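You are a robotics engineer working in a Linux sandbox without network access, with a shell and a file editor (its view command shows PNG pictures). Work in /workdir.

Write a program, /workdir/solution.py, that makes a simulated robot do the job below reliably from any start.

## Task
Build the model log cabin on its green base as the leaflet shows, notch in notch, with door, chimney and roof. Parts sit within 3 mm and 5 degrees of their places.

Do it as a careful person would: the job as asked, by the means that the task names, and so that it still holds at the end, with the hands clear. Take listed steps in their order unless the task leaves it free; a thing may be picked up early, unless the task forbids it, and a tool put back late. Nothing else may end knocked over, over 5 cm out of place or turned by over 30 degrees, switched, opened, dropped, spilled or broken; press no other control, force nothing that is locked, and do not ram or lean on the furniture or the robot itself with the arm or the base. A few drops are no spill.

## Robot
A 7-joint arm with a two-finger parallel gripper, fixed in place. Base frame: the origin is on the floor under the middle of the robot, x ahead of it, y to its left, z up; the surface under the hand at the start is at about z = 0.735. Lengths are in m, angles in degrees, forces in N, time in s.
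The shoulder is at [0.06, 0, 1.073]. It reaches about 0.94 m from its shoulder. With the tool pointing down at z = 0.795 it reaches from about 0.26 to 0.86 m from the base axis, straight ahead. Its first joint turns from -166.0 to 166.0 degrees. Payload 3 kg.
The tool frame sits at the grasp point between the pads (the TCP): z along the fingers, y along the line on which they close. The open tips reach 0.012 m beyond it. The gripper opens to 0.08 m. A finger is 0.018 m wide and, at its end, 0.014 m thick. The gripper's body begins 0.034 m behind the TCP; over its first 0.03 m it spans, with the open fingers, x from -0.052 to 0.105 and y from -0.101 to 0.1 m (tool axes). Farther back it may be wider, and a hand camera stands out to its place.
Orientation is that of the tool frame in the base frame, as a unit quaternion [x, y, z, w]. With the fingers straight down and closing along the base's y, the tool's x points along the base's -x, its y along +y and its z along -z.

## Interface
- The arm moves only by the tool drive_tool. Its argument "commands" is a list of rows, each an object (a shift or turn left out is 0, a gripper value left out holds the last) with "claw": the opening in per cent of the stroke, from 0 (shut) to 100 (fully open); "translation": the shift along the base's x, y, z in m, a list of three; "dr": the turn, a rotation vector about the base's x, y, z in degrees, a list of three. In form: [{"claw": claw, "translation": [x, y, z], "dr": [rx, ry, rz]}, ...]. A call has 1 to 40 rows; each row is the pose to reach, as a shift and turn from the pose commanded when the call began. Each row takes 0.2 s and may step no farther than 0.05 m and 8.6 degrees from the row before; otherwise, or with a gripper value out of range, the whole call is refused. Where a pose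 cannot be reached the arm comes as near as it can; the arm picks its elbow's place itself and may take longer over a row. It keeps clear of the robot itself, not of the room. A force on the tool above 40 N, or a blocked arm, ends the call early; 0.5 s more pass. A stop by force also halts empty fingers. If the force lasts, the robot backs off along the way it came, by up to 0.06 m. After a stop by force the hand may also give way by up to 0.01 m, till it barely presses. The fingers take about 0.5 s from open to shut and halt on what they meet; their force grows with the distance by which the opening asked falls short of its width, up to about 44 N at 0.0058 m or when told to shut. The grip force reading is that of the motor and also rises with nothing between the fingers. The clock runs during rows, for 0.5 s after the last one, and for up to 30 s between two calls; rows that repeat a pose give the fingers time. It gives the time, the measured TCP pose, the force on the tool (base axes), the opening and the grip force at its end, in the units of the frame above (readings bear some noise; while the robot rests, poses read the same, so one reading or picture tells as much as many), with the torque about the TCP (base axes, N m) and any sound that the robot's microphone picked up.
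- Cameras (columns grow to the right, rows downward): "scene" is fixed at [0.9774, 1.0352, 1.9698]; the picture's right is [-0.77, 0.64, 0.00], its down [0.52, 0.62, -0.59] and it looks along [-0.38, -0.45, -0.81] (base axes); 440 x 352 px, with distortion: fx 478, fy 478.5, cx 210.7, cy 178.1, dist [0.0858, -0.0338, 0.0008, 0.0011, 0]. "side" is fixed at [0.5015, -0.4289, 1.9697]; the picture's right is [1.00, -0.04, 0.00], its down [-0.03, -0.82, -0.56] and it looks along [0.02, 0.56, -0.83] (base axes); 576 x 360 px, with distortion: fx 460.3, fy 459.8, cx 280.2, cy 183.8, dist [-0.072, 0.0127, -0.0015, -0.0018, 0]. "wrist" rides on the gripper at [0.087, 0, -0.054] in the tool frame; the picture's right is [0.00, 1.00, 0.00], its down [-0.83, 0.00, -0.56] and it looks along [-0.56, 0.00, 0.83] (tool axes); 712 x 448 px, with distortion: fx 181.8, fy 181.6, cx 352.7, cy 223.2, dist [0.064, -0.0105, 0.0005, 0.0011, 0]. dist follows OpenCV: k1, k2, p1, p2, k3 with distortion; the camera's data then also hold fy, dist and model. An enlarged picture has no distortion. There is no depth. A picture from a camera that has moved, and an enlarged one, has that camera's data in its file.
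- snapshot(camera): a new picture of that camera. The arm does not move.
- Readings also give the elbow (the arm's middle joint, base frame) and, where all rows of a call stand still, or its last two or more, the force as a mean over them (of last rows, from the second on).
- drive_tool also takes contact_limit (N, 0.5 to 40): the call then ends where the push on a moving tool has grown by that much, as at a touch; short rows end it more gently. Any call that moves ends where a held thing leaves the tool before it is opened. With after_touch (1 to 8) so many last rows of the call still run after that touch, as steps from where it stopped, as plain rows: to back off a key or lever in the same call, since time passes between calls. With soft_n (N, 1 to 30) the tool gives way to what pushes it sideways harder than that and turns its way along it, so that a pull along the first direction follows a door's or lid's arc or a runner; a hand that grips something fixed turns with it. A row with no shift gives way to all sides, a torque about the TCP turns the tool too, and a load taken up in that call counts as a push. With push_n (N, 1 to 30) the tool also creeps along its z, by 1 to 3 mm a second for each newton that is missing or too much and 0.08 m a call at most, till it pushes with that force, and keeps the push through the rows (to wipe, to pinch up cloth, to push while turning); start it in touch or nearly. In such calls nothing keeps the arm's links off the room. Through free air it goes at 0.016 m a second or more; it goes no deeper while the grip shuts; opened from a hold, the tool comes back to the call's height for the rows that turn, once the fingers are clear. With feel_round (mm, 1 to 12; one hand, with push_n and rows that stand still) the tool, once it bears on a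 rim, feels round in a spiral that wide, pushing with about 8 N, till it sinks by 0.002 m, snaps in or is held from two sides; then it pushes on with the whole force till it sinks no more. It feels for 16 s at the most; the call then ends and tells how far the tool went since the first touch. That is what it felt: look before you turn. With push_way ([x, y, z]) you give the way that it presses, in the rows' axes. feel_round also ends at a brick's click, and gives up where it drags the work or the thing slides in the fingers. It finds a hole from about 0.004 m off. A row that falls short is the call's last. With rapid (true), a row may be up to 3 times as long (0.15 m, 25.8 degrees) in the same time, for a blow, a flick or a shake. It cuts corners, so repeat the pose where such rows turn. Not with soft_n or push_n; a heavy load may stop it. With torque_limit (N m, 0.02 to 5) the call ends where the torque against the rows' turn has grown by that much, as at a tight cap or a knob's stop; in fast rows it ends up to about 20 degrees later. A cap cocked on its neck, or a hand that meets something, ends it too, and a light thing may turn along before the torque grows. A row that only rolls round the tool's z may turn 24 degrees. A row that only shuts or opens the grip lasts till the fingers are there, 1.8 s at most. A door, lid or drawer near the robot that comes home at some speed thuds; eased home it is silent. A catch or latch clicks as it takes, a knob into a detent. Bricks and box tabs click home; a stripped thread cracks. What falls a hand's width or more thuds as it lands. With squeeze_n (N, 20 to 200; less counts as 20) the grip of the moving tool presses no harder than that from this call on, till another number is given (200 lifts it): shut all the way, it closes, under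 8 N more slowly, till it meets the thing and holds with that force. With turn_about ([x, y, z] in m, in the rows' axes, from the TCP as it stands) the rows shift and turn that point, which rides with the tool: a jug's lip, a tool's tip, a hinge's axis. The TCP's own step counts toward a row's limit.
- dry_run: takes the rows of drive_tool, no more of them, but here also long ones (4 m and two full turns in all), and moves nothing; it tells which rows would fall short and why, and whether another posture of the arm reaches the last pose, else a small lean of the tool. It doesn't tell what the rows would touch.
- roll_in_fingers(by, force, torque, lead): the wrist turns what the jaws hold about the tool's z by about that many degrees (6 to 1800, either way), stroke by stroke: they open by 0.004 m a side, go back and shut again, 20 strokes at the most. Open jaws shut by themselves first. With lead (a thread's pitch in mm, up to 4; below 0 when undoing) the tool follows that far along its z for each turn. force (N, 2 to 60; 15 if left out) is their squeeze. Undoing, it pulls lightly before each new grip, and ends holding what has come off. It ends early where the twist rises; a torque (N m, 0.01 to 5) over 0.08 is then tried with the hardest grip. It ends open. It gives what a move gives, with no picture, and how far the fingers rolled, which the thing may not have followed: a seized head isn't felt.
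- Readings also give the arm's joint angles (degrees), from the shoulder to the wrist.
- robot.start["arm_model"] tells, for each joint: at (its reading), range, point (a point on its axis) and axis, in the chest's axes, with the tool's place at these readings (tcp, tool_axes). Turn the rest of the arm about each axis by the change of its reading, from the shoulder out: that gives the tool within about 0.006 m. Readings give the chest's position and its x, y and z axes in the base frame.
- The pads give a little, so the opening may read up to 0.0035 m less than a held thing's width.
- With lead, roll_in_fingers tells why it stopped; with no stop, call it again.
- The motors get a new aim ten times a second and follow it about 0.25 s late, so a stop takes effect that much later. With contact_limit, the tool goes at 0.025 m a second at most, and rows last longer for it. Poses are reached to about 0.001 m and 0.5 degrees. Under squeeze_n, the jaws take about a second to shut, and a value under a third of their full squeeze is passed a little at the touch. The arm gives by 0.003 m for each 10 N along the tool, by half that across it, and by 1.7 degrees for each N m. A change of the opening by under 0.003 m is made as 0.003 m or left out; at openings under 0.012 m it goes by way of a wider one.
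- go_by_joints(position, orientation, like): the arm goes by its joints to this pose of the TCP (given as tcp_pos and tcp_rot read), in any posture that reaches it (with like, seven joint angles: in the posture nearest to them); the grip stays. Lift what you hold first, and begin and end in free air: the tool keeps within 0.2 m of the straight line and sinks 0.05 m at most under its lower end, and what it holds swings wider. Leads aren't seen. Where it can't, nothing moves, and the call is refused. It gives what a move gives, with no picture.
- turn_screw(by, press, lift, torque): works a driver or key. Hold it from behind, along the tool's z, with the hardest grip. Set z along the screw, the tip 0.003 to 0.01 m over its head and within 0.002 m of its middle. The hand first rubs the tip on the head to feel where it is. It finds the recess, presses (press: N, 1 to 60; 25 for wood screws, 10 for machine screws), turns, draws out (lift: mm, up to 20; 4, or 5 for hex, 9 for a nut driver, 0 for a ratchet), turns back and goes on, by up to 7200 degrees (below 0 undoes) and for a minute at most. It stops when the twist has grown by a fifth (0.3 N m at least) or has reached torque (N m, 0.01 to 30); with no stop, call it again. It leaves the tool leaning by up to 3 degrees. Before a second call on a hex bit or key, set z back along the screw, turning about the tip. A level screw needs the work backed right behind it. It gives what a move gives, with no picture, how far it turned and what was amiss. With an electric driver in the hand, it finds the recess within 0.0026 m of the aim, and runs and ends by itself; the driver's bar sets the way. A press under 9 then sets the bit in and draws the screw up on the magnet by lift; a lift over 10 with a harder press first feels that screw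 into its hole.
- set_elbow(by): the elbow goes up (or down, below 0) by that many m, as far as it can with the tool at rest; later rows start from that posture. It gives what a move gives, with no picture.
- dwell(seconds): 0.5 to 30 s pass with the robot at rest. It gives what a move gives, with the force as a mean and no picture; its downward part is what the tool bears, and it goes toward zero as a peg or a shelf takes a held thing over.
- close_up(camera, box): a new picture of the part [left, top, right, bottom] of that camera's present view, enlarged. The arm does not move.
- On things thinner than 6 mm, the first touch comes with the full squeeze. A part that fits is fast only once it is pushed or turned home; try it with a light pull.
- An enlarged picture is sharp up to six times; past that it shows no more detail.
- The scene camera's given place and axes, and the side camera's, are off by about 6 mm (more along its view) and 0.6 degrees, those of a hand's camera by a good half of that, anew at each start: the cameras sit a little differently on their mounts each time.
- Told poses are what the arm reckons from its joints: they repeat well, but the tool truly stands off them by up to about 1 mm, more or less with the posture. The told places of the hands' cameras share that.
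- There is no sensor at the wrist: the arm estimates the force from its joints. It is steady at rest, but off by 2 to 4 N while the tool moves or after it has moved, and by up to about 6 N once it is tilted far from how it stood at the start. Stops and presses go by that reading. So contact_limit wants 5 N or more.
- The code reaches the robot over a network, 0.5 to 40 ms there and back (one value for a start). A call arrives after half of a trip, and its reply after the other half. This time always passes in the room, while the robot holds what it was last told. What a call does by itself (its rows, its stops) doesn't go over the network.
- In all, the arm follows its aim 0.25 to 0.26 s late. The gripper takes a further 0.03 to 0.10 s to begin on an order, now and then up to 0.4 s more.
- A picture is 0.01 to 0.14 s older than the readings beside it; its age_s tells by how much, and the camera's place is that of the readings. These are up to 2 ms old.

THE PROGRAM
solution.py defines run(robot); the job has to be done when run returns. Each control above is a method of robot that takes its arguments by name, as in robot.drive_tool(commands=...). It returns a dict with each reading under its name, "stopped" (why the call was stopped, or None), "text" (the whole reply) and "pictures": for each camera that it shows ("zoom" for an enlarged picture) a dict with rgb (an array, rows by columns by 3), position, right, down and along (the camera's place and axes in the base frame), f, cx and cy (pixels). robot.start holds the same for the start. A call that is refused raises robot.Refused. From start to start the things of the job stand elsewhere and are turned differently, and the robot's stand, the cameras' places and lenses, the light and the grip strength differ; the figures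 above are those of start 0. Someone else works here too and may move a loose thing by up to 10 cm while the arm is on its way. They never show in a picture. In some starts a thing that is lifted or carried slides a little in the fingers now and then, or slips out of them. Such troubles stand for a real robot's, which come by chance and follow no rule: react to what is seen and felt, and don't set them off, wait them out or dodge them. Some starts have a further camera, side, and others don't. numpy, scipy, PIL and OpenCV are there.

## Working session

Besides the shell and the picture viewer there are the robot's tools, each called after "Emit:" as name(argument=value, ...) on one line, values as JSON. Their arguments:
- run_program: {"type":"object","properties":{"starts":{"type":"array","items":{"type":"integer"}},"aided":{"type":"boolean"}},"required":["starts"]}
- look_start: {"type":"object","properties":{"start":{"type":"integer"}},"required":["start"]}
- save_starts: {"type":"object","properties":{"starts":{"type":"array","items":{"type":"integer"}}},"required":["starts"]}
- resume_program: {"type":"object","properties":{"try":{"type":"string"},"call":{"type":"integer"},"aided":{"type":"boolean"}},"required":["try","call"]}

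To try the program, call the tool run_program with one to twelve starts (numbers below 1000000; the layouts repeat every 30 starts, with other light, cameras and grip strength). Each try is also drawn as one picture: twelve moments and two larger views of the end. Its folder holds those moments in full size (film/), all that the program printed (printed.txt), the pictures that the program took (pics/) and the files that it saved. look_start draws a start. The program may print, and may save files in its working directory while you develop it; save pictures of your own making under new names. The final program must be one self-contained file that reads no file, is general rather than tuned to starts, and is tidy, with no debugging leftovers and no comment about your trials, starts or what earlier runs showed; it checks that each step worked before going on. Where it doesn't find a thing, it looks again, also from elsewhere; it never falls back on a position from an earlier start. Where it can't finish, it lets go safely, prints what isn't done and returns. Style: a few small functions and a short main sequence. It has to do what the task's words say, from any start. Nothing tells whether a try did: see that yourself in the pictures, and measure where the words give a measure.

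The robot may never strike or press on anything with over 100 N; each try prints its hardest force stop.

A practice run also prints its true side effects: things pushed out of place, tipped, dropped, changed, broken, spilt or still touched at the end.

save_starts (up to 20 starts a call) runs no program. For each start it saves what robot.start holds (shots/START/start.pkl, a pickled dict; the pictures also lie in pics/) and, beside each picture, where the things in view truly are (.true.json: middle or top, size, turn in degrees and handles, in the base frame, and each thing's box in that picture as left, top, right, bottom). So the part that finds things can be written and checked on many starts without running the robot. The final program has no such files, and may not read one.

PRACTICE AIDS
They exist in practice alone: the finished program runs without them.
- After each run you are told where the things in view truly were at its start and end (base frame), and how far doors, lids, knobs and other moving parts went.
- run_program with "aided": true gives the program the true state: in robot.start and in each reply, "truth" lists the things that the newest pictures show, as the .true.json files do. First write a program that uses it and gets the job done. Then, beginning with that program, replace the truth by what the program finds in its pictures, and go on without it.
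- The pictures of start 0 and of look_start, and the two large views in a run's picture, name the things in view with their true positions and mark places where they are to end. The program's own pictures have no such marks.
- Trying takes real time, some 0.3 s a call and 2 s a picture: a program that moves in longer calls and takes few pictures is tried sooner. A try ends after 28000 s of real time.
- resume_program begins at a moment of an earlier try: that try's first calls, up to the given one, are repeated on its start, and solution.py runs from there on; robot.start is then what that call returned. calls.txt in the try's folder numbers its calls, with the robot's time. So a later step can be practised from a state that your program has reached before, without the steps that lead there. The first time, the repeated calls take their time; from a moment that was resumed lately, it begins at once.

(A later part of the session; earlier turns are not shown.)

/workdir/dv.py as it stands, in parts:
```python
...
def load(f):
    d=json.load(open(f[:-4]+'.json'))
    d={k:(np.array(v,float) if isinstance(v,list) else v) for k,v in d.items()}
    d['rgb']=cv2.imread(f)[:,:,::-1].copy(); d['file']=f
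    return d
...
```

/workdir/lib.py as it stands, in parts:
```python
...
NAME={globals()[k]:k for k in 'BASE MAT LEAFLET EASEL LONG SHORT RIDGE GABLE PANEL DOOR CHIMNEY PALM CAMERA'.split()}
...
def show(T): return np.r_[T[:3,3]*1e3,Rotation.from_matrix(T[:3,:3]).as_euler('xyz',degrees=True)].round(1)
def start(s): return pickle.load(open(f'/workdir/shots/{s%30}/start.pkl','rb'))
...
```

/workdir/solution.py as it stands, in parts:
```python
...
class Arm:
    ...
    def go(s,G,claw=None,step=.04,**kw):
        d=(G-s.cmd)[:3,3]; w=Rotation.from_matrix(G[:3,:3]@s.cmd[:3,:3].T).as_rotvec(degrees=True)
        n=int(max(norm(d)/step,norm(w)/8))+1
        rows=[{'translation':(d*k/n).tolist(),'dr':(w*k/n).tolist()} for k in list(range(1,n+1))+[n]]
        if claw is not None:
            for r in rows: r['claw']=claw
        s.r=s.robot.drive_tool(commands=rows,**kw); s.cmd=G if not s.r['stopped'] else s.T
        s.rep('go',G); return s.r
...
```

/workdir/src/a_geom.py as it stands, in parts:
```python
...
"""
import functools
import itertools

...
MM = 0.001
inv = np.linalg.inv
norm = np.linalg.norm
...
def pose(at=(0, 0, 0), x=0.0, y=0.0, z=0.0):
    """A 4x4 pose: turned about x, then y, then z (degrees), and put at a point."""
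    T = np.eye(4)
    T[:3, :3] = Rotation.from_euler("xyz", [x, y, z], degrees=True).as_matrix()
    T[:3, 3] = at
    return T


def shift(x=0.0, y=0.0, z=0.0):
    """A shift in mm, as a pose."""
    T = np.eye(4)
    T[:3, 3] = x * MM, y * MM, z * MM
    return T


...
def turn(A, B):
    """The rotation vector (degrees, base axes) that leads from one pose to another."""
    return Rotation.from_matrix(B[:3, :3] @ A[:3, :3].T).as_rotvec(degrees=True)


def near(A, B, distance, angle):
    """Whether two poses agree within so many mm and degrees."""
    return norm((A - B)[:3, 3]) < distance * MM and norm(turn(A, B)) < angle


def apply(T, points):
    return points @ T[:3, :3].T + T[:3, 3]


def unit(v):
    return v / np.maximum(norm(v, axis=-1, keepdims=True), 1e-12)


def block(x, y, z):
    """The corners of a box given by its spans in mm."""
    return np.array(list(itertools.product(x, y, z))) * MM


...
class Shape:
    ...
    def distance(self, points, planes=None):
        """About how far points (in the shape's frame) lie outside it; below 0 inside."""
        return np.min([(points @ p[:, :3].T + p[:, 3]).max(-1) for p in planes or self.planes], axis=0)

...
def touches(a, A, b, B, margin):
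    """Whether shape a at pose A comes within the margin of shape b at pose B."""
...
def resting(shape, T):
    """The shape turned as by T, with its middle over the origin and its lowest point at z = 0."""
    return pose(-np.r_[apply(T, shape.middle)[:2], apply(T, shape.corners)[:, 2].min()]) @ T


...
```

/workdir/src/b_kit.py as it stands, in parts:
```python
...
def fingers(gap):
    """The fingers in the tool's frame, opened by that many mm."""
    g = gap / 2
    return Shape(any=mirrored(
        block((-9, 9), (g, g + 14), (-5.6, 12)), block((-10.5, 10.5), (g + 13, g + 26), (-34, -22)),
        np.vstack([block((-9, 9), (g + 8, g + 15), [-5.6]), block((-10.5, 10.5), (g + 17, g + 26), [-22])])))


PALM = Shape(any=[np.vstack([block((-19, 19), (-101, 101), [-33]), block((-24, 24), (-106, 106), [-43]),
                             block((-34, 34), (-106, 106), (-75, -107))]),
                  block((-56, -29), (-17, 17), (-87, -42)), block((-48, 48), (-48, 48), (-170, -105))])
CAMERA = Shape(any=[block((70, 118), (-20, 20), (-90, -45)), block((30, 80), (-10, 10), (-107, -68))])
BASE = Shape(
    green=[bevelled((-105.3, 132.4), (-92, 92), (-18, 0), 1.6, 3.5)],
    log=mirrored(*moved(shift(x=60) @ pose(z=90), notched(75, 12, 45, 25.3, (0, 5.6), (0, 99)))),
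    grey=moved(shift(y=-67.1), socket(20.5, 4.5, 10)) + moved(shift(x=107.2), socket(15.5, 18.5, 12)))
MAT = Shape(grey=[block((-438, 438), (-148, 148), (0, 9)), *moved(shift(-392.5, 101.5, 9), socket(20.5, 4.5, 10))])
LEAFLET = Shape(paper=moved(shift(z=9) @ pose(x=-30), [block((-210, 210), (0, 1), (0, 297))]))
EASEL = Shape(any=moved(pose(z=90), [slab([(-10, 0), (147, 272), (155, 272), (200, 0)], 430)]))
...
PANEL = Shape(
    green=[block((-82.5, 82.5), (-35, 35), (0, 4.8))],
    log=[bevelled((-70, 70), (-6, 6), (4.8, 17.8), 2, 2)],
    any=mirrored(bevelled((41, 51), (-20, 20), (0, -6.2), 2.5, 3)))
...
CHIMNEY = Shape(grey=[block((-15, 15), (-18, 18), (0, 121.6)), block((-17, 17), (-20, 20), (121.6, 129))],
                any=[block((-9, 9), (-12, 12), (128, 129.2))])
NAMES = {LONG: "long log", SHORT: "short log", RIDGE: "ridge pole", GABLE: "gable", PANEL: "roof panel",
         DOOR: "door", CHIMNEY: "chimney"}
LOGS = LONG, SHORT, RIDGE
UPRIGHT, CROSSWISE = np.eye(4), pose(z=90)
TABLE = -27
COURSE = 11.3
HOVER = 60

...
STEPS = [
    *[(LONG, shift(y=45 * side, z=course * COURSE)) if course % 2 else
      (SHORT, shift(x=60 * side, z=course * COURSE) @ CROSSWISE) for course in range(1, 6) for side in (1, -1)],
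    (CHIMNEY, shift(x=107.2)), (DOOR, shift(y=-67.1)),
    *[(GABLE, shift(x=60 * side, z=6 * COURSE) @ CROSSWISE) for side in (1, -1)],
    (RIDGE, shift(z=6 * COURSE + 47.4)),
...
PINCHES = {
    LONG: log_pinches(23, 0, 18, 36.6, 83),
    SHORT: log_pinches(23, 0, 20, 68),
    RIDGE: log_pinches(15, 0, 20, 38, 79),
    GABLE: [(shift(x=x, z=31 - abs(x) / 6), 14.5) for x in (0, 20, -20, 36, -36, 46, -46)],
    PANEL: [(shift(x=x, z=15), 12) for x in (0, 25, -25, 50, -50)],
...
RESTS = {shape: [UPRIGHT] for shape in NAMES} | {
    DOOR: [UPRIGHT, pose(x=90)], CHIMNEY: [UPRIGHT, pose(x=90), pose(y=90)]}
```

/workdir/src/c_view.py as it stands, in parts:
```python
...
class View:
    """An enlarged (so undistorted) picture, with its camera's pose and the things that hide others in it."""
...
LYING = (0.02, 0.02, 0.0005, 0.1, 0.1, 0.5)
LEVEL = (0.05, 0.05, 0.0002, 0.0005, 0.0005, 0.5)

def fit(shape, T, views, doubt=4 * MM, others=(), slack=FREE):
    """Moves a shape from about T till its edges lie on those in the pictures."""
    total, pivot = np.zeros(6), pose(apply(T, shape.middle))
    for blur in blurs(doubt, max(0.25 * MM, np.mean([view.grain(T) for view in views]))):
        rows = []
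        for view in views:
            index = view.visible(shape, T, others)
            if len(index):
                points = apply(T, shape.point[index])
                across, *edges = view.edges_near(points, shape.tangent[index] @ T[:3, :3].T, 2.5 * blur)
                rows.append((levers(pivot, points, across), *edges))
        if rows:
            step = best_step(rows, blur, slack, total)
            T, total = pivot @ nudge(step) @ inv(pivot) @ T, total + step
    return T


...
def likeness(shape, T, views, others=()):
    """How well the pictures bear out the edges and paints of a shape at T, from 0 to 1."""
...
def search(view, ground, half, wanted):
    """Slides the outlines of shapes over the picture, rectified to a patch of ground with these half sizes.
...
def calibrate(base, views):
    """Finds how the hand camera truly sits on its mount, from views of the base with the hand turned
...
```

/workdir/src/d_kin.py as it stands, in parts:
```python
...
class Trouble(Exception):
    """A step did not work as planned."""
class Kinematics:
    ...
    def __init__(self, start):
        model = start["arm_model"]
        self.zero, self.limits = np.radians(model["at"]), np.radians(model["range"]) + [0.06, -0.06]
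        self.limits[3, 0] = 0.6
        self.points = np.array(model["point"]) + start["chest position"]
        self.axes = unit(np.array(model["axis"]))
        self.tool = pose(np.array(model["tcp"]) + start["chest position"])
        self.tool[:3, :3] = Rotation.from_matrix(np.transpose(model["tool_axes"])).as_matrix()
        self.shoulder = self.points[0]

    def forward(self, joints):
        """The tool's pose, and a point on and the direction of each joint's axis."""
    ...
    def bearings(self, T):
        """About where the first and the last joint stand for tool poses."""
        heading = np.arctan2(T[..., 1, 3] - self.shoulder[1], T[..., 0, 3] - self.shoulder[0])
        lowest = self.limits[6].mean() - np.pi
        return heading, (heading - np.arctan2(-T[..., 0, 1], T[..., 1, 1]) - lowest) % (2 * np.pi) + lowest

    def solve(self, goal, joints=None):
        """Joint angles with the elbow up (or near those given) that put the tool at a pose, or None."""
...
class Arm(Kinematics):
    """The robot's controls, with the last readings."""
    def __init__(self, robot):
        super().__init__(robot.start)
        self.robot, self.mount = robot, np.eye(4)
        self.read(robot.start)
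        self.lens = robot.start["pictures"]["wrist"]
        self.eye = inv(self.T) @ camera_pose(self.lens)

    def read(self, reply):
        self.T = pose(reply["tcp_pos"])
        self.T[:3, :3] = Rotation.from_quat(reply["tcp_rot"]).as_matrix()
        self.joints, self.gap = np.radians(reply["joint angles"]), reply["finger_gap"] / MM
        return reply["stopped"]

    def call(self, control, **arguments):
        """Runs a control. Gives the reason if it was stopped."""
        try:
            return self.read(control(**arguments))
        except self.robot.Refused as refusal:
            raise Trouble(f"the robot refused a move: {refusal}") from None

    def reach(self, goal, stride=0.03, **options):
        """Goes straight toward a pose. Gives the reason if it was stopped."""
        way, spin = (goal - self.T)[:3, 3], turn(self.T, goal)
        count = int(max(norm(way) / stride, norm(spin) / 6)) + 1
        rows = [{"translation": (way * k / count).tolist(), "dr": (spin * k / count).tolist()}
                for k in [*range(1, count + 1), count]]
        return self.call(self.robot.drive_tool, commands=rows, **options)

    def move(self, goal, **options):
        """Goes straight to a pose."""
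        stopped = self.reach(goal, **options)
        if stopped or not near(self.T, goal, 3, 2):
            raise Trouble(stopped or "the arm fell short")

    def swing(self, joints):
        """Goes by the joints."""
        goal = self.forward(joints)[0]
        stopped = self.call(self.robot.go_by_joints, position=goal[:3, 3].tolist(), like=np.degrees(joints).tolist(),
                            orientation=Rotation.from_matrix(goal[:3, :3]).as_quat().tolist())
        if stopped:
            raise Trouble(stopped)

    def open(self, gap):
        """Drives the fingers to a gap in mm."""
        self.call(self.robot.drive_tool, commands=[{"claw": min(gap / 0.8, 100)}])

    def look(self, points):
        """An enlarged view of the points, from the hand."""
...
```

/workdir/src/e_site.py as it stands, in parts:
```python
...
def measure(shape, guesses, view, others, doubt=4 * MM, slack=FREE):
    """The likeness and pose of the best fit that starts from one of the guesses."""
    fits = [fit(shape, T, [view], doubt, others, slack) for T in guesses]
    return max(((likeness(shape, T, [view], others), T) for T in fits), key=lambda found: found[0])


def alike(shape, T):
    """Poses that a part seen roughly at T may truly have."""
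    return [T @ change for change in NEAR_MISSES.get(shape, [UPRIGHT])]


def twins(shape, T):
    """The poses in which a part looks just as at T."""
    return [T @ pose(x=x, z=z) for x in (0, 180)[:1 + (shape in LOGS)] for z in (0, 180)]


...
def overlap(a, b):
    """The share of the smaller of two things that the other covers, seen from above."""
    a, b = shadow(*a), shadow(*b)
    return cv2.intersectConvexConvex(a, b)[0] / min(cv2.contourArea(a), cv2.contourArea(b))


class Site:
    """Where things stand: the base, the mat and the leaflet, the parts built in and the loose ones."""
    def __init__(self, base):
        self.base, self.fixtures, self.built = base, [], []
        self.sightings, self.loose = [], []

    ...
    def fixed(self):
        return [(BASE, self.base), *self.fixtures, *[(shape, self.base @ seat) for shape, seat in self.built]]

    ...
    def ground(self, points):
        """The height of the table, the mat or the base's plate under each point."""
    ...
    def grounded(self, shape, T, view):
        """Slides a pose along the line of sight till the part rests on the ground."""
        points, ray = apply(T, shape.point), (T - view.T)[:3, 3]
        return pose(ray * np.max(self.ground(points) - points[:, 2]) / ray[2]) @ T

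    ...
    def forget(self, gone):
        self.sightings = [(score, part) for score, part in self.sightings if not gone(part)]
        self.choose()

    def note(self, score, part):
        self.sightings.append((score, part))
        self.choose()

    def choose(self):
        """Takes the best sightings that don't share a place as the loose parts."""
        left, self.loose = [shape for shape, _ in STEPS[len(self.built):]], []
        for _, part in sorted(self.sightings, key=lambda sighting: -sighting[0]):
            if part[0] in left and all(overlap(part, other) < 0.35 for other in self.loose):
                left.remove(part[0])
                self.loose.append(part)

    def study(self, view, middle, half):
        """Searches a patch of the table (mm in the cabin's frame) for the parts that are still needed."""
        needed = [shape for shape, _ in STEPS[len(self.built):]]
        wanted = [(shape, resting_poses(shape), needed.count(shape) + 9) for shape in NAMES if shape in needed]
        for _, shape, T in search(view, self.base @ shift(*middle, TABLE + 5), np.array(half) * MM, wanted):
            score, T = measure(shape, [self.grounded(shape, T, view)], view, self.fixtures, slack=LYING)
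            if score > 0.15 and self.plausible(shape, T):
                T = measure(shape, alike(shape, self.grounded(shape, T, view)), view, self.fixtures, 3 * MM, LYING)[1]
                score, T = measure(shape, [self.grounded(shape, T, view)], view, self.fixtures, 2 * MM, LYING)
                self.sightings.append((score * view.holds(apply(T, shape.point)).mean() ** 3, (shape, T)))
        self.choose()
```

```bash
cd /workdir && cat > src/f_plan.py <<'E'


# ---------------------------------------------------------------- Planning

def clear(movers, things, floor, margin=1.5 * MM):
    """Whether the moving shapes keep a margin to the things and the table."""
    return (all(apply(T, shape.corners)[:, 2].min() > floor + margin for shape, T in movers)
            and not any(touches(*mover, *thing, margin) for mover in movers for thing in things))


def hand_at(T, gap):
    return [(fingers(round(gap)), T), (PALM, T), (CAMERA, T)]


def arm_clear(arm, joints, things, floor):
    """Whether the forearm and the wrist, taken as a row of balls, keep off the tall things and the table."""
    tool, points, _ = arm.forward(joints)
    balls = np.vstack([np.linspace(points[3], points[4], 6), (tool @ shift(z=-200))[:3, 3]])
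    return balls[:, 2].min() > floor + 0.09 and all(
        shape.distance(apply(inv(T), balls)).min() > 0.08 for shape, T in things if shape in (EASEL, CHIMNEY))


@functools.cache
def grips(shape):
    """Every way to hold a part: the tool's poses in the part's frame, the widths held and how awkward each is."""
    best = PINCHES[shape][0][0]
    rows = [(at @ pose(y=pitch) @ pose(z=side) @ shift(z=-depth), width, 15 * norm((at - best)[:3, 3]) + depth / 15)
            for at, width in PINCHES[shape] for pitch in range(0, 360, 15) for side in (0, 180) for depth in (4, 8)]
    return [np.array(column) for column in zip(*rows)]


def strain(arm, T):
    """How awkward tool poses are for the arm; infinite where they are plainly out of its reach."""
    lean = np.degrees(np.arccos(np.clip(-T[..., 2, 2], -1, 1)))
    twist = abs(arm.bearings(T)[1] - arm.limits[6].mean())
    stretch = norm((T @ shift(z=-207))[..., :3, 3] - arm.shoulder, axis=-1)
    return np.where((lean < 62) & (stretch < arm.span), lean / 40 + (twist / np.pi) ** 4, np.inf)


def opening(arm, site, grip, part, gaps, but=None):
    """The first of the gaps with which the hand has room to take or leave a part by this grip, or None."""
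    T, things = part[1] @ grip, [part, *site.things(but)]
    if not clear(hand_at(T, gaps[-1]), things, site.floor):
        return None
    joints = arm.solve(T)
    if (joints is None or not arm_clear(arm, joints, things, site.floor)
            or any(arm.solve(away, joints) is None for away in (T @ shift(z=-HOVER), shift(z=LIFT) @ T))
            or not all(clear(hand_at(shift(z=rise) @ T, gaps[-1]), things[1:], site.floor) for rise in (10, 25, LIFT))):
        return None
    for gap in gaps:
        if all(clear(hand_at(T @ shift(z=-back), gap), things, site.floor) for back in range(0, HOVER + 1, 10)):
            return gap
    return None


def release_gap(arm, site, grip, part, width, but=None):
    return opening(arm, site, grip, part, [width + 10, width + 5], but)


Plan = collections.namedtuple("Plan", "cost part tool gap grip width")


def choose_grip(arm, site, part, goals):
    """The easiest way to take a part such that it can be set at one of the goals, or None.
    A log may be taken a little askew, since it turns to lie flat against the pads."""
    shape, T = part
    rolls = np.array([0, 6, -6, 12, -12] if shape in LOGS else [0])
    starts = np.array([T @ pose(x=roll) for roll in rolls])
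    poses, widths, awkward = grips(shape)
    costs = strain(arm, starts[:, None] @ poses) + awkward + abs(rolls[:, None]) / 20
    usable = np.flatnonzero(np.isfinite(costs).any(0))
    costs = costs[:, None, usable] + strain(arm, np.array(goals)[:, None] @ poses[usable])
    taking = functools.cache(lambda i, k: opening(arm, site, poses[k], (shape, starts[i]), widths[k] + [16, 10, 7], part))
    leaving = functools.cache(lambda j, k: release_gap(arm, site, poses[k], (shape, goals[j]), widths[k], part))
    order = np.argsort(costs, axis=None)[:np.isfinite(costs).sum()]
    for i, j, n in zip(*np.unravel_index(order, costs.shape)):
        k = usable[n]
        if taking(i, k) and leaving(j, k):
            return Plan(costs[i, j, n], part, starts[i] @ poses[k], taking(i, k), poses[k], widths[k])
    return None


def free_places(site, shape, rest, but, count=4):
    """Frames on the mat where a part that rests in this way has most room."""
    mat, outline, places = site.fixtures[0][1], apply(resting(shape, rest), shape.point[::10]), []
    others = cKDTree(np.vstack([apply(T, other.point[::4])[:, :2] for other, T in site.things(but) if other is not MAT]))
    for way in (UPRIGHT, CROSSWISE):
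        room = (MAT.high - abs(apply(way, outline)).max(0))[:2] / MM - 20
        for x, y in itertools.product(*(np.linspace(-r, r, int(r / 8) + 1) for r in room)):
            T = mat @ shift(x, y, 9) @ way
            if site.ground(T[None, :3, 3])[0] < site.base[2, 3] - MM:
                places.append((others.query(apply(T, outline)[:, :2])[0].min(), T))
    chosen = []
    for room, T in sorted(places, key=lambda place: -place[0]):
        if room > 15 * MM and len(chosen) < count and not any(near(T, other, 60, 45) for other in chosen):
            chosen.append(T)
    return [T @ pose(z=half_turn) for T in chosen for half_turn in (0, 180)]


def destinations(site, shape, seat, but=None):
    """Lists of poses to bring a part to, the best first: its seat, else a free place on the mat where it
    lies more nearly as it should. A log that is let go just past a flat side rolls on to that side."""
    if seat is not None:
        yield twins(shape, site.base @ seat)
    for rest in RESTS[shape]:
        places = [place @ resting(shape, rest) for place in free_places(site, shape, rest, but)]
        if places and shape not in LOGS:
            yield [shift(z=0.5) @ place for place in places]
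        elif places:
            for roll, rise in itertools.product((0, 8, 30, 38, 60, 68, 90), (0.5, 4)):
                yield [shift(z=rise) @ place @ pose(x=x) for place in places for x in {roll, -roll, 180 + roll, 180 - roll}]


def choose_part(arm, site, shape, seat):
    """The plan for the part of this shape that is easiest to bring nearer to the seat."""
    parts = [part for part in site.loose if part[0] is shape]
    for goals in destinations(site, shape, seat) if parts else ():
        plans = [plan for part in parts if (plan := choose_grip(arm, site, part, goals))]
        if plans:
            return min(plans, key=lambda plan: plan.cost)
    raise Trouble(f"no {NAMES[shape]} " + ("can be gripped" if parts else "is in sight"))


def choose_goal(arm, site, seat):
    """The best pose to which the part in the hand can be brought."""
    shape, held = arm.load
    for goals in destinations(site, shape, seat):
        for goal in sorted(goals, key=lambda goal: strain(arm, goal @ inv(held))):
            if np.isfinite(strain(arm, goal @ inv(held))) and release_gap(arm, site, inv(held), (shape, goal), arm.gap):
                return goal
    raise Trouble(f"there is no place for the {NAMES[shape]}")


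def find_route(arm, site, goal):
    """A free way for the hand and its load: straight up, across by the joints and straight down.
    Gives the pose at the top and the joint angles at the corners of the crossing."""
    things, last = site.things(), arm.solve(goal)

    def free(joints):
        T = arm.forward(joints)[0]
        movers = hand_at(T, arm.gap) + ([(arm.load[0], T @ arm.load[1])] if arm.load else [])
        return clear(movers, things, site.floor, 10 * MM) and arm_clear(arm, joints, things, site.floor)

    def crossing(a, b):
        span = norm((arm.forward(a)[0] - arm.forward(b)[0])[:3, 3]) + 0.12 * abs(a - b).max()
        return all(map(free, np.linspace(a, b, int(span / 0.015) + 2)))

    def drawn_in(T, by):
        return pose(by * unit((arm.shoulder - T[:3, 3]) * [1, 1, 0])) @ T

    for rise, back in itertools.product((0, 0.02, 0.04, 0.07, 0.11, 0.16, 0.24, 0.33), (0, 0.06, 0.15)):
        height = max(arm.T[2, 3], goal[2, 3]) + rise
        up, down = (pose((0, 0, height - T[2, 3])) @ T for T in (arm.T, goal))
        corners = [arm.solve(up, arm.joints), *[arm.solve(drawn_in(T, back)) for T in (up, down) if back],
                   last, arm.solve(down, last)]
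        if all(joints is not None for joints in corners):
            del corners[-2]
            if all(map(crossing, corners, corners[1:])):
                return up, corners
    raise Trouble("there is no free way")


def travel(arm, site, goal):
    """Takes the hand to a pose by a free way."""
    if not near(arm.T, goal, 20, 8):
        up, corners = find_route(arm, site, goal)
        if not near(arm.T, up, 3, 1):
            arm.move(up)
        for a, b in zip(corners, corners[1:]):
            span = norm((arm.forward(a)[0] - arm.forward(b)[0])[:3, 3])
            for joints in np.linspace(a, b, int(span / 0.25) + 2)[1:]:
                arm.swing(joints)
    if not near(arm.T, goal, 3, 1):
        arm.move(goal)


def overlook(arm, site, point, height, yaw):
    """Brings the hand about that high over a point, with the camera looking toward the yaw."""
    outward = unit((point - arm.shoulder) * [1, 1, 0])
    for back, rise in itertools.product((0, 0.06, -0.06, 0.12, 0.18, 0.25), (0, 0.08, 0.16)):
        T = pose(point - back * outward + (0, 0, height + rise), y=180, z=yaw)
        if arm.solve(T) is not None and clear(hand_at(T, arm.gap), site.things(), site.floor, 20 * MM):
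            return travel(arm, site, T)
    raise Trouble("a place cannot be looked at")
E
cat > src/g_job.py <<'E'


# ---------------------------------------------------------------- Finding the things

def yaw_of(T):
    return np.degrees(np.arctan2(T[1, 0], T[0, 0]))


def patch(frame, middle, half, top=0):
    """The corners of a patch of the table, given in mm."""
    return apply(frame @ shift(*middle), block((-half[0], half[0]), (-half[1], half[1]), (TABLE, top)))


def base_candidates(arm, view, ground, half):
    found = search(view, ground, half, [(BASE, [pose(z=yaw) for yaw in range(0, 360, 3)], 3)])
    return [T for _, _, T in found]


def find_base(arm):
    """Finds the base in the scene camera, or else in a sweep of the hand, and checks it from above."""
    level = pose((0, 0, SURFACE - TABLE * MM))
    arm.move(pose((0, 0, max(0, level[2, 3] + HIGH - arm.T[2, 3]))) @ arm.T)
    height, width = arm.robot.start["pictures"]["scene"]["rgb"].shape[:2]
    scene = View(arm.robot.close_up(camera="scene", box=[0, 0, width - 1, height - 1])["pictures"]["zoom"])
    places = [T @ shift(y=-90) @ CROSSWISE for T in base_candidates(arm, scene, level @ shift(x=400), (0.5, 0.8))]
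    for place in places + [level @ pose(z=heading) @ shift(x=450) for heading in (45, 0, -45, 90, -90)]:
        with contextlib.suppress(Trouble):
            overlook(arm, Site(level), place[:3, 3], HIGH, yaw_of(place))
            view = arm.look(patch(place, (90, 0), (250, 300)))
            guesses = base_candidates(arm, view, place @ shift(x=90), (0.22, 0.25))
            score, base = measure(BASE, guesses or [place], view, (), 6 * MM, (0.05, 0.05, 0.02, 1e-4, 1e-4, 0.5))
            if score > 0.3:
                return base
    raise Trouble("the base is not in sight")


def survey_views(arm, site, y=-90, turned=90):
    """Views of the whole table in patches, each with its middle and its half sizes."""
    views = []
    for x in (-340, 340, 0):
        overlook(arm, site, (site.base @ shift(x, y))[:3, 3], HIGH, yaw_of(site.base) + turned)
        for middle in ((x, -140), (x, 110)):
            views.append((arm.look(patch(site.base, middle, (300, 180), 60 if x or middle[1] < 0 else 260)), middle, (300, 160)))
    return views


def find_fixtures(site, views):
    """Finds the mat and the leaflet."""
    poses = [pose(z=yaw) for yaw in np.arange(-24, 25, 1.5)]
    found = search(views[-1], site.base @ shift(0, 170, TABLE), (0.25, 0.12), [(LEAFLET, poses, 8)])
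    fits = [fit(LEAFLET, T, views, 6 * MM, slack=LEVEL) for _, _, T in found]
    leaflet = max(fits, key=lambda T: likeness(LEAFLET, T, views), default=None)
    if leaflet is None or likeness(LEAFLET, leaflet, views) < 0.3:
        raise Trouble("the leaflet is not in sight")
    mat = fit(MAT, site.base @ shift(12, -49, TABLE), views, 12 * MM, [(BASE, site.base)], LEVEL)
    site.fixtures = [(MAT, mat), (EASEL, leaflet)]


def feel_base(arm, site):
    """Touches the base with the fingertips. Gives how much higher it is than it looked."""
    touch = site.base @ shift(z=12) @ pose(y=180, z=90)
    arm.open(0)
    travel(arm, site, shift(z=20) @ touch)
    if not arm.reach(shift(z=-18) @ touch, stride=0.002, contact_limit=6):
        raise Trouble("the base was not felt")
    rise = pose((0, 0, (arm.T - touch)[2, 3]))
    arm.move(shift(z=HOVER) @ arm.T)
    return rise


def set_up(arm):
    """Finds the base, calibrates the hand camera on it and finds everything else."""
    site = Site(find_base(arm))
    patches = survey_views(arm, site)
    views = [view for view, _, _ in patches]
    find_fixtures(site, views)
    close = []
    for yaw in (0, 180, 90):
        travel(arm, site, site.base @ shift(13, -30, 170) @ pose(y=180, z=yaw) @ shift(x=-30))
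        close.append(arm.look(apply(site.base, BASE.corners)))
    arm.mount, site.base = calibrate(site.base, views + close)
    rise = feel_base(arm, site)
    arm.mount, site.base = arm.mount @ inv(close[0].T) @ rise @ close[0].T, rise @ site.base
    for view in views:
        view.T = rise @ view.T
    find_fixtures(site, views)
    for found in patches[:-1]:
        site.study(*found)
    confirm(arm, site)
    return site


def look_around(arm, site, point, half=150, turned=0):
    """Looks closely at the table round a point, and replaces what was known of the parts there."""
    heading = np.degrees(np.arctan2(*(point - arm.shoulder)[1::-1]))
    middle = apply(inv(site.base), point)[:2] / MM
    overlook(arm, site, (site.base @ shift(*middle))[:3, 3], 0.11 + half * MM, heading + turned)
    view = arm.look(patch(site.base, middle, (half + 70, half + 70), 40))
    site.forget(lambda part: np.all(abs(apply(inv(site.base) @ part[1], part[0].middle)[:2] / MM - middle) < half - 10))
    site.study(view, middle, (half, half))


def confirm(arm, site):
    """Takes a closer look at the parts that were seen only poorly."""
    visited = []
    for _ in range(8):
        places = [part[1][:3, 3] for score, part in site.sightings if score < 0.52 and site.holds(part)]
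        places = [place for place in places if all(norm(place - other) > 0.04 for other in visited)]
        if not places:
            return
        visited.append(places[0])
        with contextlib.suppress(Trouble):
            look_around(arm, site, places[0], 60)


# ---------------------------------------------------------------- Building

def sight(arm, site, part):
    """Measures a loose part from where the hand is, and looks around for it if it is gone. Gives the part."""
    shape, T = part
    view = arm.look(apply(T, shape.corners))
    score, seen = measure(shape, alike(shape, T), view, site.things(part))
    log("sight", shape, score, seen, view)
    site.forget(lambda other: other is part or overlap(other, part) > 0.35 and not site.holds(other))
    if score < 0.35:
        raise Trouble(f"the {NAMES[shape]} is not where it was")
    return site.note(score + 0.3, shape, seen)


def measure_load(arm, site, view):
    """Measures how the part lies in the fingers."""
    shape, held = arm.load
    score, T = measure(shape, [arm.T @ held], view, (), 3 * MM)
    if score < 0.5:
        slid = [arm.T @ shift(x=x, z=z) @ pose(y=tilt) @ held for x, z, tilt in SLIDES]
        score, T = measure(shape, [T, *slid, *alike(shape, T)], view, ())
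    log("load", shape, score, T, view, inv(arm.T) @ T @ inv(held))
    if score < 0.3:
        raise Trouble(f"the {NAMES[shape]} does not show in the fingers")
    arm.load = shape, inv(arm.T) @ T


def measure_base(site, view, others=()):
    score, base = measure(BASE, [site.base], view, [*site.fixed[1:], *others], 2 * MM, STEADY)
    log("base", BASE, score, base, view, inv(site.base) @ base)
    if score > 0.3:
        site.base = base


def take(arm, site, shape, seat):
    """Picks up a part, after a look at it from just above."""
    plan = choose_part(arm, site, shape, seat)
    for _ in range(3):
        site.focus = plan.part[1][:3, 3]
        arm.open(plan.gap)
        travel(arm, site, plan.tool @ shift(z=-HOVER))
        part = sight(arm, site, plan.part)
        if near(part[1], plan.part[1], 3, 3):
            break
        plan = choose_part(arm, site, shape, seat)
    else:
        raise Trouble(f"the {NAMES[shape]} does not stay put")
    tool = part[1] @ inv(plan.part[1]) @ plan.tool
    log("take", shape, plan.cost, tool, None, plan.grip)
    arm.move(tool @ shift(z=-30))
    arm.move(tool, contact_limit=8)
    site.forget(lambda other: other is part)
    arm.grip(shape, inv(plan.grip), plan.width)
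    arm.move(shift(z=LIFT) @ arm.T)
    measure_load(arm, site, arm.look(apply(arm.T @ arm.load[1], shape.corners)))


def set_down(arm, site, goal):
    """Lowers the part in the hand to a pose (in the cabin's frame) and lets it go."""
    shape = arm.load[0]
    site.focus = (site.base @ goal)[:3, 3]
    travel(arm, site, shift(z=25) @ site.base @ goal @ inv(arm.load[1]))
    for _ in range(3):
        view = arm.look(np.vstack([apply(arm.T @ arm.load[1], shape.corners), apply(site.base, BASE.corners)]))
        measure_load(arm, site, view)
        measure_base(site, view, [(shape, arm.T @ arm.load[1])])
        tool = site.base @ goal @ inv(arm.load[1])
        steady = norm((tool - arm.T)[:2, 3]) < 2 * MM and norm(turn(arm.T, tool)) < 1.5
        arm.move(shift(z=15) @ tool)
        if steady:
            break
    gap = release_gap(arm, site, inv(arm.load[1]), (shape, site.base @ goal), arm.gap)
    if not gap:
        raise Trouble(f"the fingers have no room to set the {NAMES[shape]} down")
    stopped = arm.reach(tool, stride=0.003, contact_limit=6)
    log("down", shape, stopped, arm.T @ arm.load[1], None, inv(tool) @ arm.T)
    if (arm.T - tool)[2, 3] > 2.5 * MM or arm.gap < 4:
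        raise Trouble(f"the {NAMES[shape]} does not go down: {stopped}")
    arm.release(gap)
    arm.move(arm.T @ shift(z=-HOVER))


def seated(arm, site, shape, goal, seat):
    """Looks at a part that was let go, and tells whether it sits in the seat. If not, it counts as loose."""
    view = arm.look(np.vstack([apply(site.base @ goal, shape.corners), apply(site.base, BASE.corners)]))
    measure_base(site, view, [(shape, site.base @ goal)])
    score, T = measure(shape, alike(shape, site.base @ goal), view, site.fixed, 2 * MM)
    log("seated", shape, score, T, view, inv(site.base @ goal) @ T)
    if score < 0.3:
        raise Trouble(f"the {NAMES[shape]} is not where it was let go")
    if any(near(T, twin, 2.3, 8 if shape in LOGS else 4) for twin in twins(shape, site.base @ seat)):
        return True
    site.note(score + 0.3, shape, T)
    return False


def recover(arm, site):
    """Backs off after a failed step and looks at what has become of the part."""
    arm.reach(arm.T)
    if arm.load and arm.gap > 4:
        arm.reach(shift(z=LIFT) @ arm.T)
        return
    arm.release(min(arm.gap + 8, 80))
    arm.reach(arm.T @ shift(z=-HOVER))
    look_around(arm, site, site.focus)


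def build_in(arm, site, shape, seat):
    """Brings a part to its seat, by way of the mat if it has to be gripped anew."""
    for attempt in range(12):
        try:
            if not arm.load:
                take(arm, site, shape, seat)
            goal = inv(site.base) @ choose_goal(arm, site, seat)
            set_down(arm, site, goal)
            if seated(arm, site, shape, goal, seat):
                return site.built.append((shape, seat))
        except Trouble as trouble:
            print(f"Trying again: {trouble}")
            with contextlib.suppress(Trouble):
                recover(arm, site)
    raise Trouble(f"the {NAMES[shape]} could not be seated")


def run(robot):
    arm = Arm(robot)
    site = set_up(arm)
    log("setup", BASE, 0, site.base, None, arm.mount, site)
    for shape, seat in STEPS:
        build_in(arm, site, shape, seat)
    arm.move(shift(z=100) @ arm.T)
E
cat > src/z_debug.py <<'E'


import pickle as _pickle
_S = {"n": 0, "site": None, "log": []}
_np = np.set_printoptions(suppress=True, linewidth=200)


def _show(T):
    import warnings
    warnings.simplefilter("ignore")
    return np.r_[T[:3, 3] * 1e3, Rotation.from_matrix(T[:3, :3]).as_euler("xyz", degrees=True)].round(1)


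def log(tag, shape, score, T, view=None, extra=None, site=None):
    if site:
        _S["site"] = site
        _S["B"] = site.base
        for sc, part in site.sightings:
            if site.holds(part):
                print("   ", NAMES[part[0]], round(sc, 2), _show(inv(site.base) @ part[1]))
        _pickle.dump((site.base, [(n, T) for n, (_, T) in zip(("MAT", "EASEL"), site.fixtures)],
                      [(k, T) for s, T in site.loose for k, v in globals().items() if v is s]), open("site.pkl", "wb"))
    B = np.eye(4) if site or "B" not in _S else _S["B"]
    print(tag, NAMES.get(shape, ""), round(score, 2) if isinstance(score, float) else str(score)[:40], _show(inv(B) @ T),
          "" if extra is None else _show(extra), "" if view is None else f"pic{view.number}")
    if view is not None:
        _S["log"].append((tag, [k for k, v in globals().items() if v is shape][0], T, view.number, view.T))
        _pickle.dump(_S["log"], open("log.pkl", "wb"))


_init = View.__init__


def _counted(self, *a, **k):
    _init(self, *a, **k)
    self.number = _S["n"]
    _S["n"] += 1


View.__init__ = _counted
E
python3 - <<'E'
s=open('src/a_geom.py').read()
s=s.replace("import functools\n","import collections\nimport contextlib\nimport functools\n")
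open('src/a_geom.py','w').write(s)
s=open('src/b_kit.py').read()
s=s.replace("TABLE = -27\n","SURFACE, HIGH = 0.735, 0.37\nTABLE = -27\n").replace("HOVER = 60","HOVER, LIFT = 60, 40")
open('src/b_kit.py','w').write(s)
s=open('src/c_view.py').read()
s=s.replace("LEVEL = (","STEADY = (0.02, 0.02, 0.002, 0.002, 0.002, 0.1)\nLEVEL = (")
open('src/c_view.py','w').write(s)
s=open('src/d_kin.py').read()
s=s.replace("        self.shoulder = self.points[0]\n","        self.shoulder = self.points[0]\n        self.span = norm(np.diff(self.points[[1, 3, 4]], axis=0), axis=1).sum() + 0.088\n")
s=s.replace("self.robot, self.mount = robot, np.eye(4)","self.robot, self.mount, self.load = robot, np.eye(4), None")
s=s.replace('''        self.call(self.robot.drive_tool, commands=[{"claw": min(gap / 0.8, 100)}])
''','''        if abs(gap - self.gap) > 1:
            self.call(self.robot.drive_tool, commands=[{"claw": min(gap / 0.8, 100)}])

    def grip(self, shape, held, width):
        """Shuts the fingers on a part of that width."""
        self.open(0)
        if abs(self.gap - width) > 3:
            raise Trouble(f"the fingers missed the {NAMES[shape]}")
        self.load = shape, held

    def release(self, gap):
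        self.load = None
        self.open(gap)
''')
open('src/d_kin.py','w').write(s)
s=open('src/e_site.py').read()
s=s.replace('''    def note(self, score, part):
        self.sightings.append((score, part))
        self.choose()
''','''    def note(self, score, shape, T):
        """Records a sighting. A log is taken to lie on one of its twelve flat sides."""
        if shape in LOGS:
            roll = np.degrees(np.arctan2(T[2, 1], T[2, 2]))
            T = T @ pose(x=30 * round(roll / 30) - roll)
        self.sightings.append((score, (shape, T)))
        self.choose()
        return self.sightings[-1][1]

    def holds(self, part):
        return any(part is other for other in self.loose)
''')
s=s.replace("self.sightings.append((score * view.holds(apply(T, shape.point)).mean() ** 3, (shape, T)))\n        self.choose()\n","if shape in LOGS or any(T[2, :3] @ rest[2, :3] ** 3 * np.sign(T[2, :3] @ rest[2, :3]) > 0.9 for rest in RESTS[shape]):\n                    self.note(score * view.holds(apply(T, shape.point)).mean() ** 3, shape, T)\n")
s=s.replace("if shape in LOGS or any(T[2, :3] @ rest[2, :3] ** 3 * np.sign(T[2, :3] @ rest[2, :3]) > 0.9 for rest in RESTS[shape]):","if shape in (*LOGS, PANEL) or abs(T[2, :3]).max() > 0.985:")
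s=s.replace("self.sightings, self.loose = [], []","self.sightings, self.loose, self.focus = [], [], base[:3, 3]")
s=s.replace("TOPS = ","SLIDES = [(x, z, tilt) for x, z in ((0, 0), (8, 0), (-8, 0), (0, 6)) for tilt in (0, 8, -8)]\nTOPS = ")
open('src/e_site.py','w').write(s)
E
cat > mk.sh <<'E'
cat /workdir/src/*.py > /workdir/solution.py
E
sh mk.sh; cat > t15.py <<'E'
exec(open('lib.py').read())
class R: pass
for s in sys.argv[1:]:
    B,fx,lo=pickle.load(open(f'tmp/site_{s}.pkl','rb')); S=Site(B); S.fixtures=[(globals()[a],b) for a,b in fx]; s=int(s)
    for a,b in lo: S.note(1,globals()[a],b)
    r=R(); r.start=start(s); arm=Arm(r); print('==',s)
    lean=lambda T: round(np.degrees(np.arccos(-T[2,2])))
    for shape,seat in STEPS:
        for n in range(6):
            t0=time.time()
            try: plan=choose_part(arm,S,shape,seat)
            except Trouble as e: print('!!!',NAME[shape],e,[show(inv(B)@p[1]) for p in S.loose if p[0] is shape]); S.forget(lambda p:p is [q for q in S.loose if q[0] is shape][0]); break
            S.forget(lambda p:p is plan.part); arm.load=shape,inv(plan.grip); arm.gap=plan.width-.6
            try: goal=choose_goal(arm,S,seat)
            except Trouble as e: print('!!!',e); break
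            direct=norm((goal-B@seat)[:3,3])<.001
            arm.T=shift(z=LIFT)@plan.tool; arm.joints=arm.solve(arm.T)
            try: up,c=find_route(arm,S,shift(z=25)@goal@plan.grip); route=(round((up-arm.T)[2,3]*1e3),len(c))
            except Trouble as e: route='NO ROUTE'
            if not direct or lean(plan.tool)>5 or time.time()-t0>4 or route=='NO ROUTE' or len(sys.argv)==2: print(NAME[shape],show(inv(B)@plan.part[1]),'lean',lean(plan.tool),lean(goal@plan.grip),plan.gap,show(plan.grip),'' if direct else show(inv(B)@goal),route,f'{time.time()-t0:.1f}s')
            if direct: break
            S.note(1,shape,S.grounded(shape,goal,type('V',(),{'T':shift(z=9999)@goal})))
        S.built.append((shape,seat))
E
python3 t15.py 0; python3 t15.py 10 12
```

```text
== 0
LONG [-227.5 -170.    -6.   180.    -0.     0. ] lean 0 0 39 [ 0.  0. -4.  0.  0.  0.]  (2, 2) 0.7s
!!! there is no place for the long log
!!! there is no place for the short log
!!! there is no place for the short log
LONG [-227.5 -119.9   -6.   180.    -0.1   -0. ] lean 0 0 39 [ 0.  0. -4.  0.  0.  0.]  (25, 2) 0.4s
LONG [-228.4  -20.3   -5.5  180.    -0.5   -0.2] lean 0 0 39 [ 0.  0. -4.  0.  0.  0.]  (24, 2) 0.3s
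!!! there is no place for the short log
!!! there is no place for the short log
LONG [-228.4   30.    -5.9  180.    -0.5   -0.2] lean 1 0 39 [ 0.  0. -4.  0.  0.  0.]  (47, 2) 0.3s
!!! there is no place for the long log
CHIMNEY [409.6  32.6 -17.9  -0.2   0.  113.9] lean 0 0 52 [ -0.   0. 114. 180.   0. 180.]  (43, 2) 0.4s
DOOR [-379.5   51.1  -17.9   -0.7   -0.1    1. ] lean 1 0 56 [ -0.  -4.  52. 180.   0. -90.]  (73, 2) 0.9s
GABLE [252.6  79.6  -5.9   0.4  -0.2  -0.1] lean 0 0 30.5 [-46.    0.   27.3 180.    0.    0. ]  (129, 2) 1.1s
GABLE [252.5  30.1  -6.    0.7   0.2   0.1] lean 1 0 30.5 [ -0.   0.  35. 180.   0.   0.]  (79, 4) 0.4s
!!! RIDGE no ridge pole can be gripped [array([  12.1, -159.9,  -10.1,   -0. ,   -0.3,    0. ])]
PANEL [ 405.  -130.   -11.     0.5    0.8   96.4] lean 1 0 28 [ -0.   0.  19. 180.   0. 180.] [395.5 -76.4  -9.4   0.   -0.1  90. ] (0, 2) 2.5s
PANEL [395.5 -76.4 -11.7   0.   -0.1  90. ] lean 0 0 28 [ -0.   0.  19. 180.   0. 180.] [395.5 -76.4  -9.4   0.   -0.1  90. ] (0, 2) 2.2s
PANEL [395.5 -76.4 -11.7   0.   -0.1  90. ] lean 0 0 28 [ -0.   0.  19. 180.   0. 180.] [395.5 -76.4  -9.4   0.   -0.1  90. ] (0, 2) 2.2s
PANEL [395.5 -76.4 -11.7   0.   -0.1  90. ] lean 0 0 28 [ -0.   0.  19. 180.   0. 180.] [395.5 -76.4  -9.4   0.   -0.1  90. ] (0, 2) 2.2s
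PANEL [395.5 -76.4 -11.7   0.   -0.1  90. ] lean 0 0 28 [ -0.   0.  19. 180.   0. 180.] [395.5 -76.4  -9.4   0.   -0.1  90. ] (0, 2) 2.2s
PANEL [395.5 -76.4 -11.7   0.   -0.1  90. ] lean 0 0 28 [ -0.   0.  19. 180.   0. 180.] [395.5 -76.4  -9.4   0.   -0.1  90. ] (0, 2) 2.2s
PANEL [395.5 -76.4 -11.7   0.   -0.1  90. ] lean 0 29 28 [ -0.   0.  19. 180.   0. 180.]  (114, 4) 0.5s
== 10
!!! there is no place for the long log
!!! there is no place for the long log
!!! there is no place for the short log
!!! there is no place for the short log
!!! there is no place for the long log
LONG [-228.  -120.    -4.   180.     1.5    0.3] lean 2 0 39 [ 0.  0. -4.  0.  0.  0.] [-263.8  -30.3   -3.8 -180.     0.1  -90. ] (0, 2) 0.5s
LONG [-263.8  -30.3   -5.9 -180.     0.1  -90. ] lean 0 0 39 [ 0.  0. -4.  0.  0.  0.] [-263.8  -30.3   -3.8 -180.     0.1  -90. ] (0, 2) 0.4s
LONG [-263.8  -30.3   -5.9 -180.     0.1  -90. ] lean 0 0 39 [ 0.  0. -4.  0.  0.  0.] [-263.8  -30.3   -3.8 -180.     0.1  -90. ] (0, 2) 0.4s
LONG [-263.8  -30.3   -5.9 -180.     0.1  -90. ] lean 0 0 39 [ 0.  0. -4.  0.  0.  0.] [-263.8  -30.3   -3.8 -180.     0.1  -90. ] (0, 2) 0.4s
LONG [-263.8  -30.3   -5.9 -180.     0.1  -90. ] lean 0 0 39 [ 0.  0. -4.  0.  0.  0.] [-263.8  -30.3   -3.8 -180.     0.1  -90. ] (0, 2) 0.4s
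LONG [-263.8  -30.3   -5.9 -180.     0.1  -90. ] lean 0 0 39 [ 0.  0. -4.  0.  0.  0.] [-263.8  -30.3   -3.8 -180.     0.1  -90. ] (0, 2) 0.4s
SHORT [251.7 -70.2  -5.4 180.    0.5   0.2] lean 0 8 39 [-20.   0.  -4.   0.   0.   0.] [-249.  -115.6   -0.4  172.1   -0.     0. ] (0, 4) 0.5s
SHORT [-249.  -115.6   -6.1  180.    -0.     0. ] lean 0 0 39 [ 0.  0. -4.  0.  0.  0.] [-215.1  -31.6   -3.8 -180.     0.1  -90. ] (0, 2) 0.3s
SHORT [-215.1  -31.6   -5.9 -180.     0.1  -90. ] lean 0 0 39 [ 0.  0. -4.  0.  0.  0.] [-215.1  -31.6   -3.8 -180.     0.1  -90. ] (0, 2) 0.3s
SHORT [-215.1  -31.6   -5.9 -180.     0.1  -90. ] lean 0 0 39 [ 0.  0. -4.  0.  0.  0.] [-215.1  -31.6   -3.8 -180.     0.1  -90. ] (0, 2) 0.3s
SHORT [-215.1  -31.6   -5.9 -180.     0.1  -90. ] lean 0 0 39 [ 0.  0. -4.  0.  0.  0.] [-215.1  -31.6   -3.8 -180.     0.1  -90. ] (0, 2) 0.3s
SHORT [-215.1  -31.6   -5.9 -180.     0.1  -90. ] lean 0 0 39 [ 0.  0. -4.  0.  0.  0.] [-215.1  -31.6   -3.8 -180.     0.1  -90. ] (0, 2) 0.3s
SHORT [-215.1  -31.6   -5.9 -180.     0.1  -90. ] lean 0 0 39 [ 0.  0. -4.  0.  0.  0.] [-215.1  -31.6   -3.8 -180.     0.1  -90. ] (0, 2) 0.3s
!!! there is no place for the short log
LONG [-236.8 -213.3  -14.    30.    -1.     2.7] lean 12 0 39 [  0.    4.    6.9 150.    0.    0. ] [ 225.5 -165.2   -3.8   30.1   -0.     0. ] (0, 4) 0.6s
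LONG [-263.8  -30.3   -5.9 -180.     0.1  -90. ] lean 0 8 39 [ 0.  0. -4.  0.  0.  0.] [-299.3 -165.3   -0.5  172.1   -0.     0. ] (0, 2) 0.4s
LONG [ 225.5 -165.2   -6.    30.    -0.     0. ] lean 0 22 39 [  0.    4.    6.9 150.    0.    0. ] [-280.   -11.3   -0.3    8.     0.1  -90. ] (70, 2) 0.9s
LONG [-299.3 -165.3   -6.1  180.    -0.     0. ] lean 0 8 39 [ 0.  0. -4.  0.  0.  0.] [-266.5 -165.3   -0.5 -171.9   -0.     0. ] (0, 2) 0.3s
!!! there is no place for the long log
LONG [-266.5 -165.3   -6.1  180.    -0.     0. ] lean 0 8 39 [ 0.  0. -4.  0.  0.  0.] [-299.3 -165.3   -0.5  172.1   -0.     0. ] (0, 2) 0.4s
LONG [-394.5  146.9  -10.7   60.     3.4   16.2] lean 24 8 39 [-83.    4.    6.9 150.    0.    0. ] [ 225.5 -165.2   -3.8   38.1   -0.     0. ] (70, 4) 0.7s
LONG [-299.3 -165.3   -6.1  180.    -0.     0. ] lean 0 8 39 [ 0.  0. -4.  0.  0.  0.] [-299.3 -165.3   -0.5  172.1   -0.     0. ] (0, 2) 0.2s
!!! there is no place for the long log
!!! CHIMNEY no chimney can be gripped [array([463.6,  52.5, -11.9,  14.8,  87.7,  19.2])]
PANEL [ 461.5 -109.1  -15.4    3.6    5.7   20.5] lean 7 29 28 [ -0.   0.  19. 180.   0. 180.]  (117, 4) 0.4s
== 12
!!! there is no place for the long log
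!!! there is no place for the long log
!!! there is no place for the short log
!!! there is no place for the short log
!!! there is no place for the long log
!!! there is no place for the long log
!!! there is no place for the short log
!!! there is no place for the short log
LONG [-228.    80.    -5.6 -180.     0.5    0.4] lean 6 8 39 [ 0.  0. -8.  0.  0.  0.] [-280.2  -11.    -3.9 -172.    -0.1   90. ] (0, 2) 0.3s
!!! there is no place for the long log
LONG [-203.4 -218.2  -14.8   -0.     0.2  176.7] lean 12 8 33 [ -0.   0.   8. 180.   0. 180.] [-231.5  -68.    -4.     8.    -0.1   90. ] (0, 2) 0.2s
LONG [-231.5  -68.    -6.     0.    -0.1   90. ] lean 0 8 39 [ -0.   0.   4. 180.   0. 180.] [-231.5  -68.    -0.5    8.    -0.1   90. ] (0, 2) 0.2s
LONG [-231.5  -68.    -6.     0.    -0.1   90. ] lean 0 8 39 [ -0.   0.   4. 180.   0. 180.] [-231.5  -68.    -0.5    8.    -0.1   90. ] (0, 2) 0.2s
LONG [-231.5  -68.    -6.     0.    -0.1   90. ] lean 0 8 39 [ -0.   0.   4. 180.   0. 180.] [-231.5  -68.    -0.5    8.    -0.1   90. ] (0, 2) 0.2s
LONG [-231.5  -68.    -6.     0.    -0.1   90. ] lean 0 8 39 [ -0.   0.   4. 180.   0. 180.] [-231.5  -68.    -0.5    8.    -0.1   90. ] (0, 2) 0.2s
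LONG [-231.5  -68.    -6.     0.    -0.1   90. ] lean 0 8 39 [ -0.   0.   4. 180.   0. 180.] [-231.5  -68.    -0.5    8.    -0.1   90. ] (0, 2) 0.2s
CHIMNEY [421.5  71.1 -17.9  -0.1  -0.1 165.6] lean 60 60 46 [  0.    3.5  92.  180.   60.   90. ] [-239.6 -160.   -16.1   -0.     0.1  -90. ] (110, 4) 0.9s
DOOR [-379.8   50.9  -17.7   -1.     0.5    1.4] lean 14 15 56 [  -0.    -5.    51.9 -180.    15.   -90. ]  (73, 2) 0.9s
PANEL [439.7 -94.7 -14.5   2.5  -6.8 162.2] lean 7 0 28 [ -0.   0.  19. 180.   0. 180.] [395.1 -94.3  -9.8   0.   -0.1  90. ] (0, 2) 0.3s
PANEL [395.1 -94.3 -11.8   0.   -0.1  90. ] lean 0 0 28 [ -0.   0.  19. 180.   0. 180.] [395.1 -94.3  -9.8   0.   -0.1  90. ] (0, 2) 0.2s
PANEL [395.1 -94.3 -11.8   0.   -0.1  90. ] lean 0 0 28 [ -0.   0.  19. 180.   0. 180.] [395.1 -94.3  -9.8   0.   -0.1  90. ] (0, 2) 0.2s
PANEL [395.1 -94.3 -11.8   0.   -0.1  90. ] lean 0 0 28 [ -0.   0.  19. 180.   0. 180.] [395.1 -94.3  -9.8   0.   -0.1  90. ] (0, 2) 0.2s
PANEL [395.1 -94.3 -11.8   0.   -0.1  90. ] lean 0 0 28 [ -0.   0.  19. 180.   0. 180.] [395.1 -94.3  -9.8   0.   -0.1  90. ] (0, 2) 0.3s
PANEL [395.1 -94.3 -11.8   0.   -0.1  90. ] lean 0 0 28 [ -0.   0.  19. 180.   0. 180.] [395.1 -94.3  -9.8   0.   -0.1  90. ] (0, 2) 0.3s
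```

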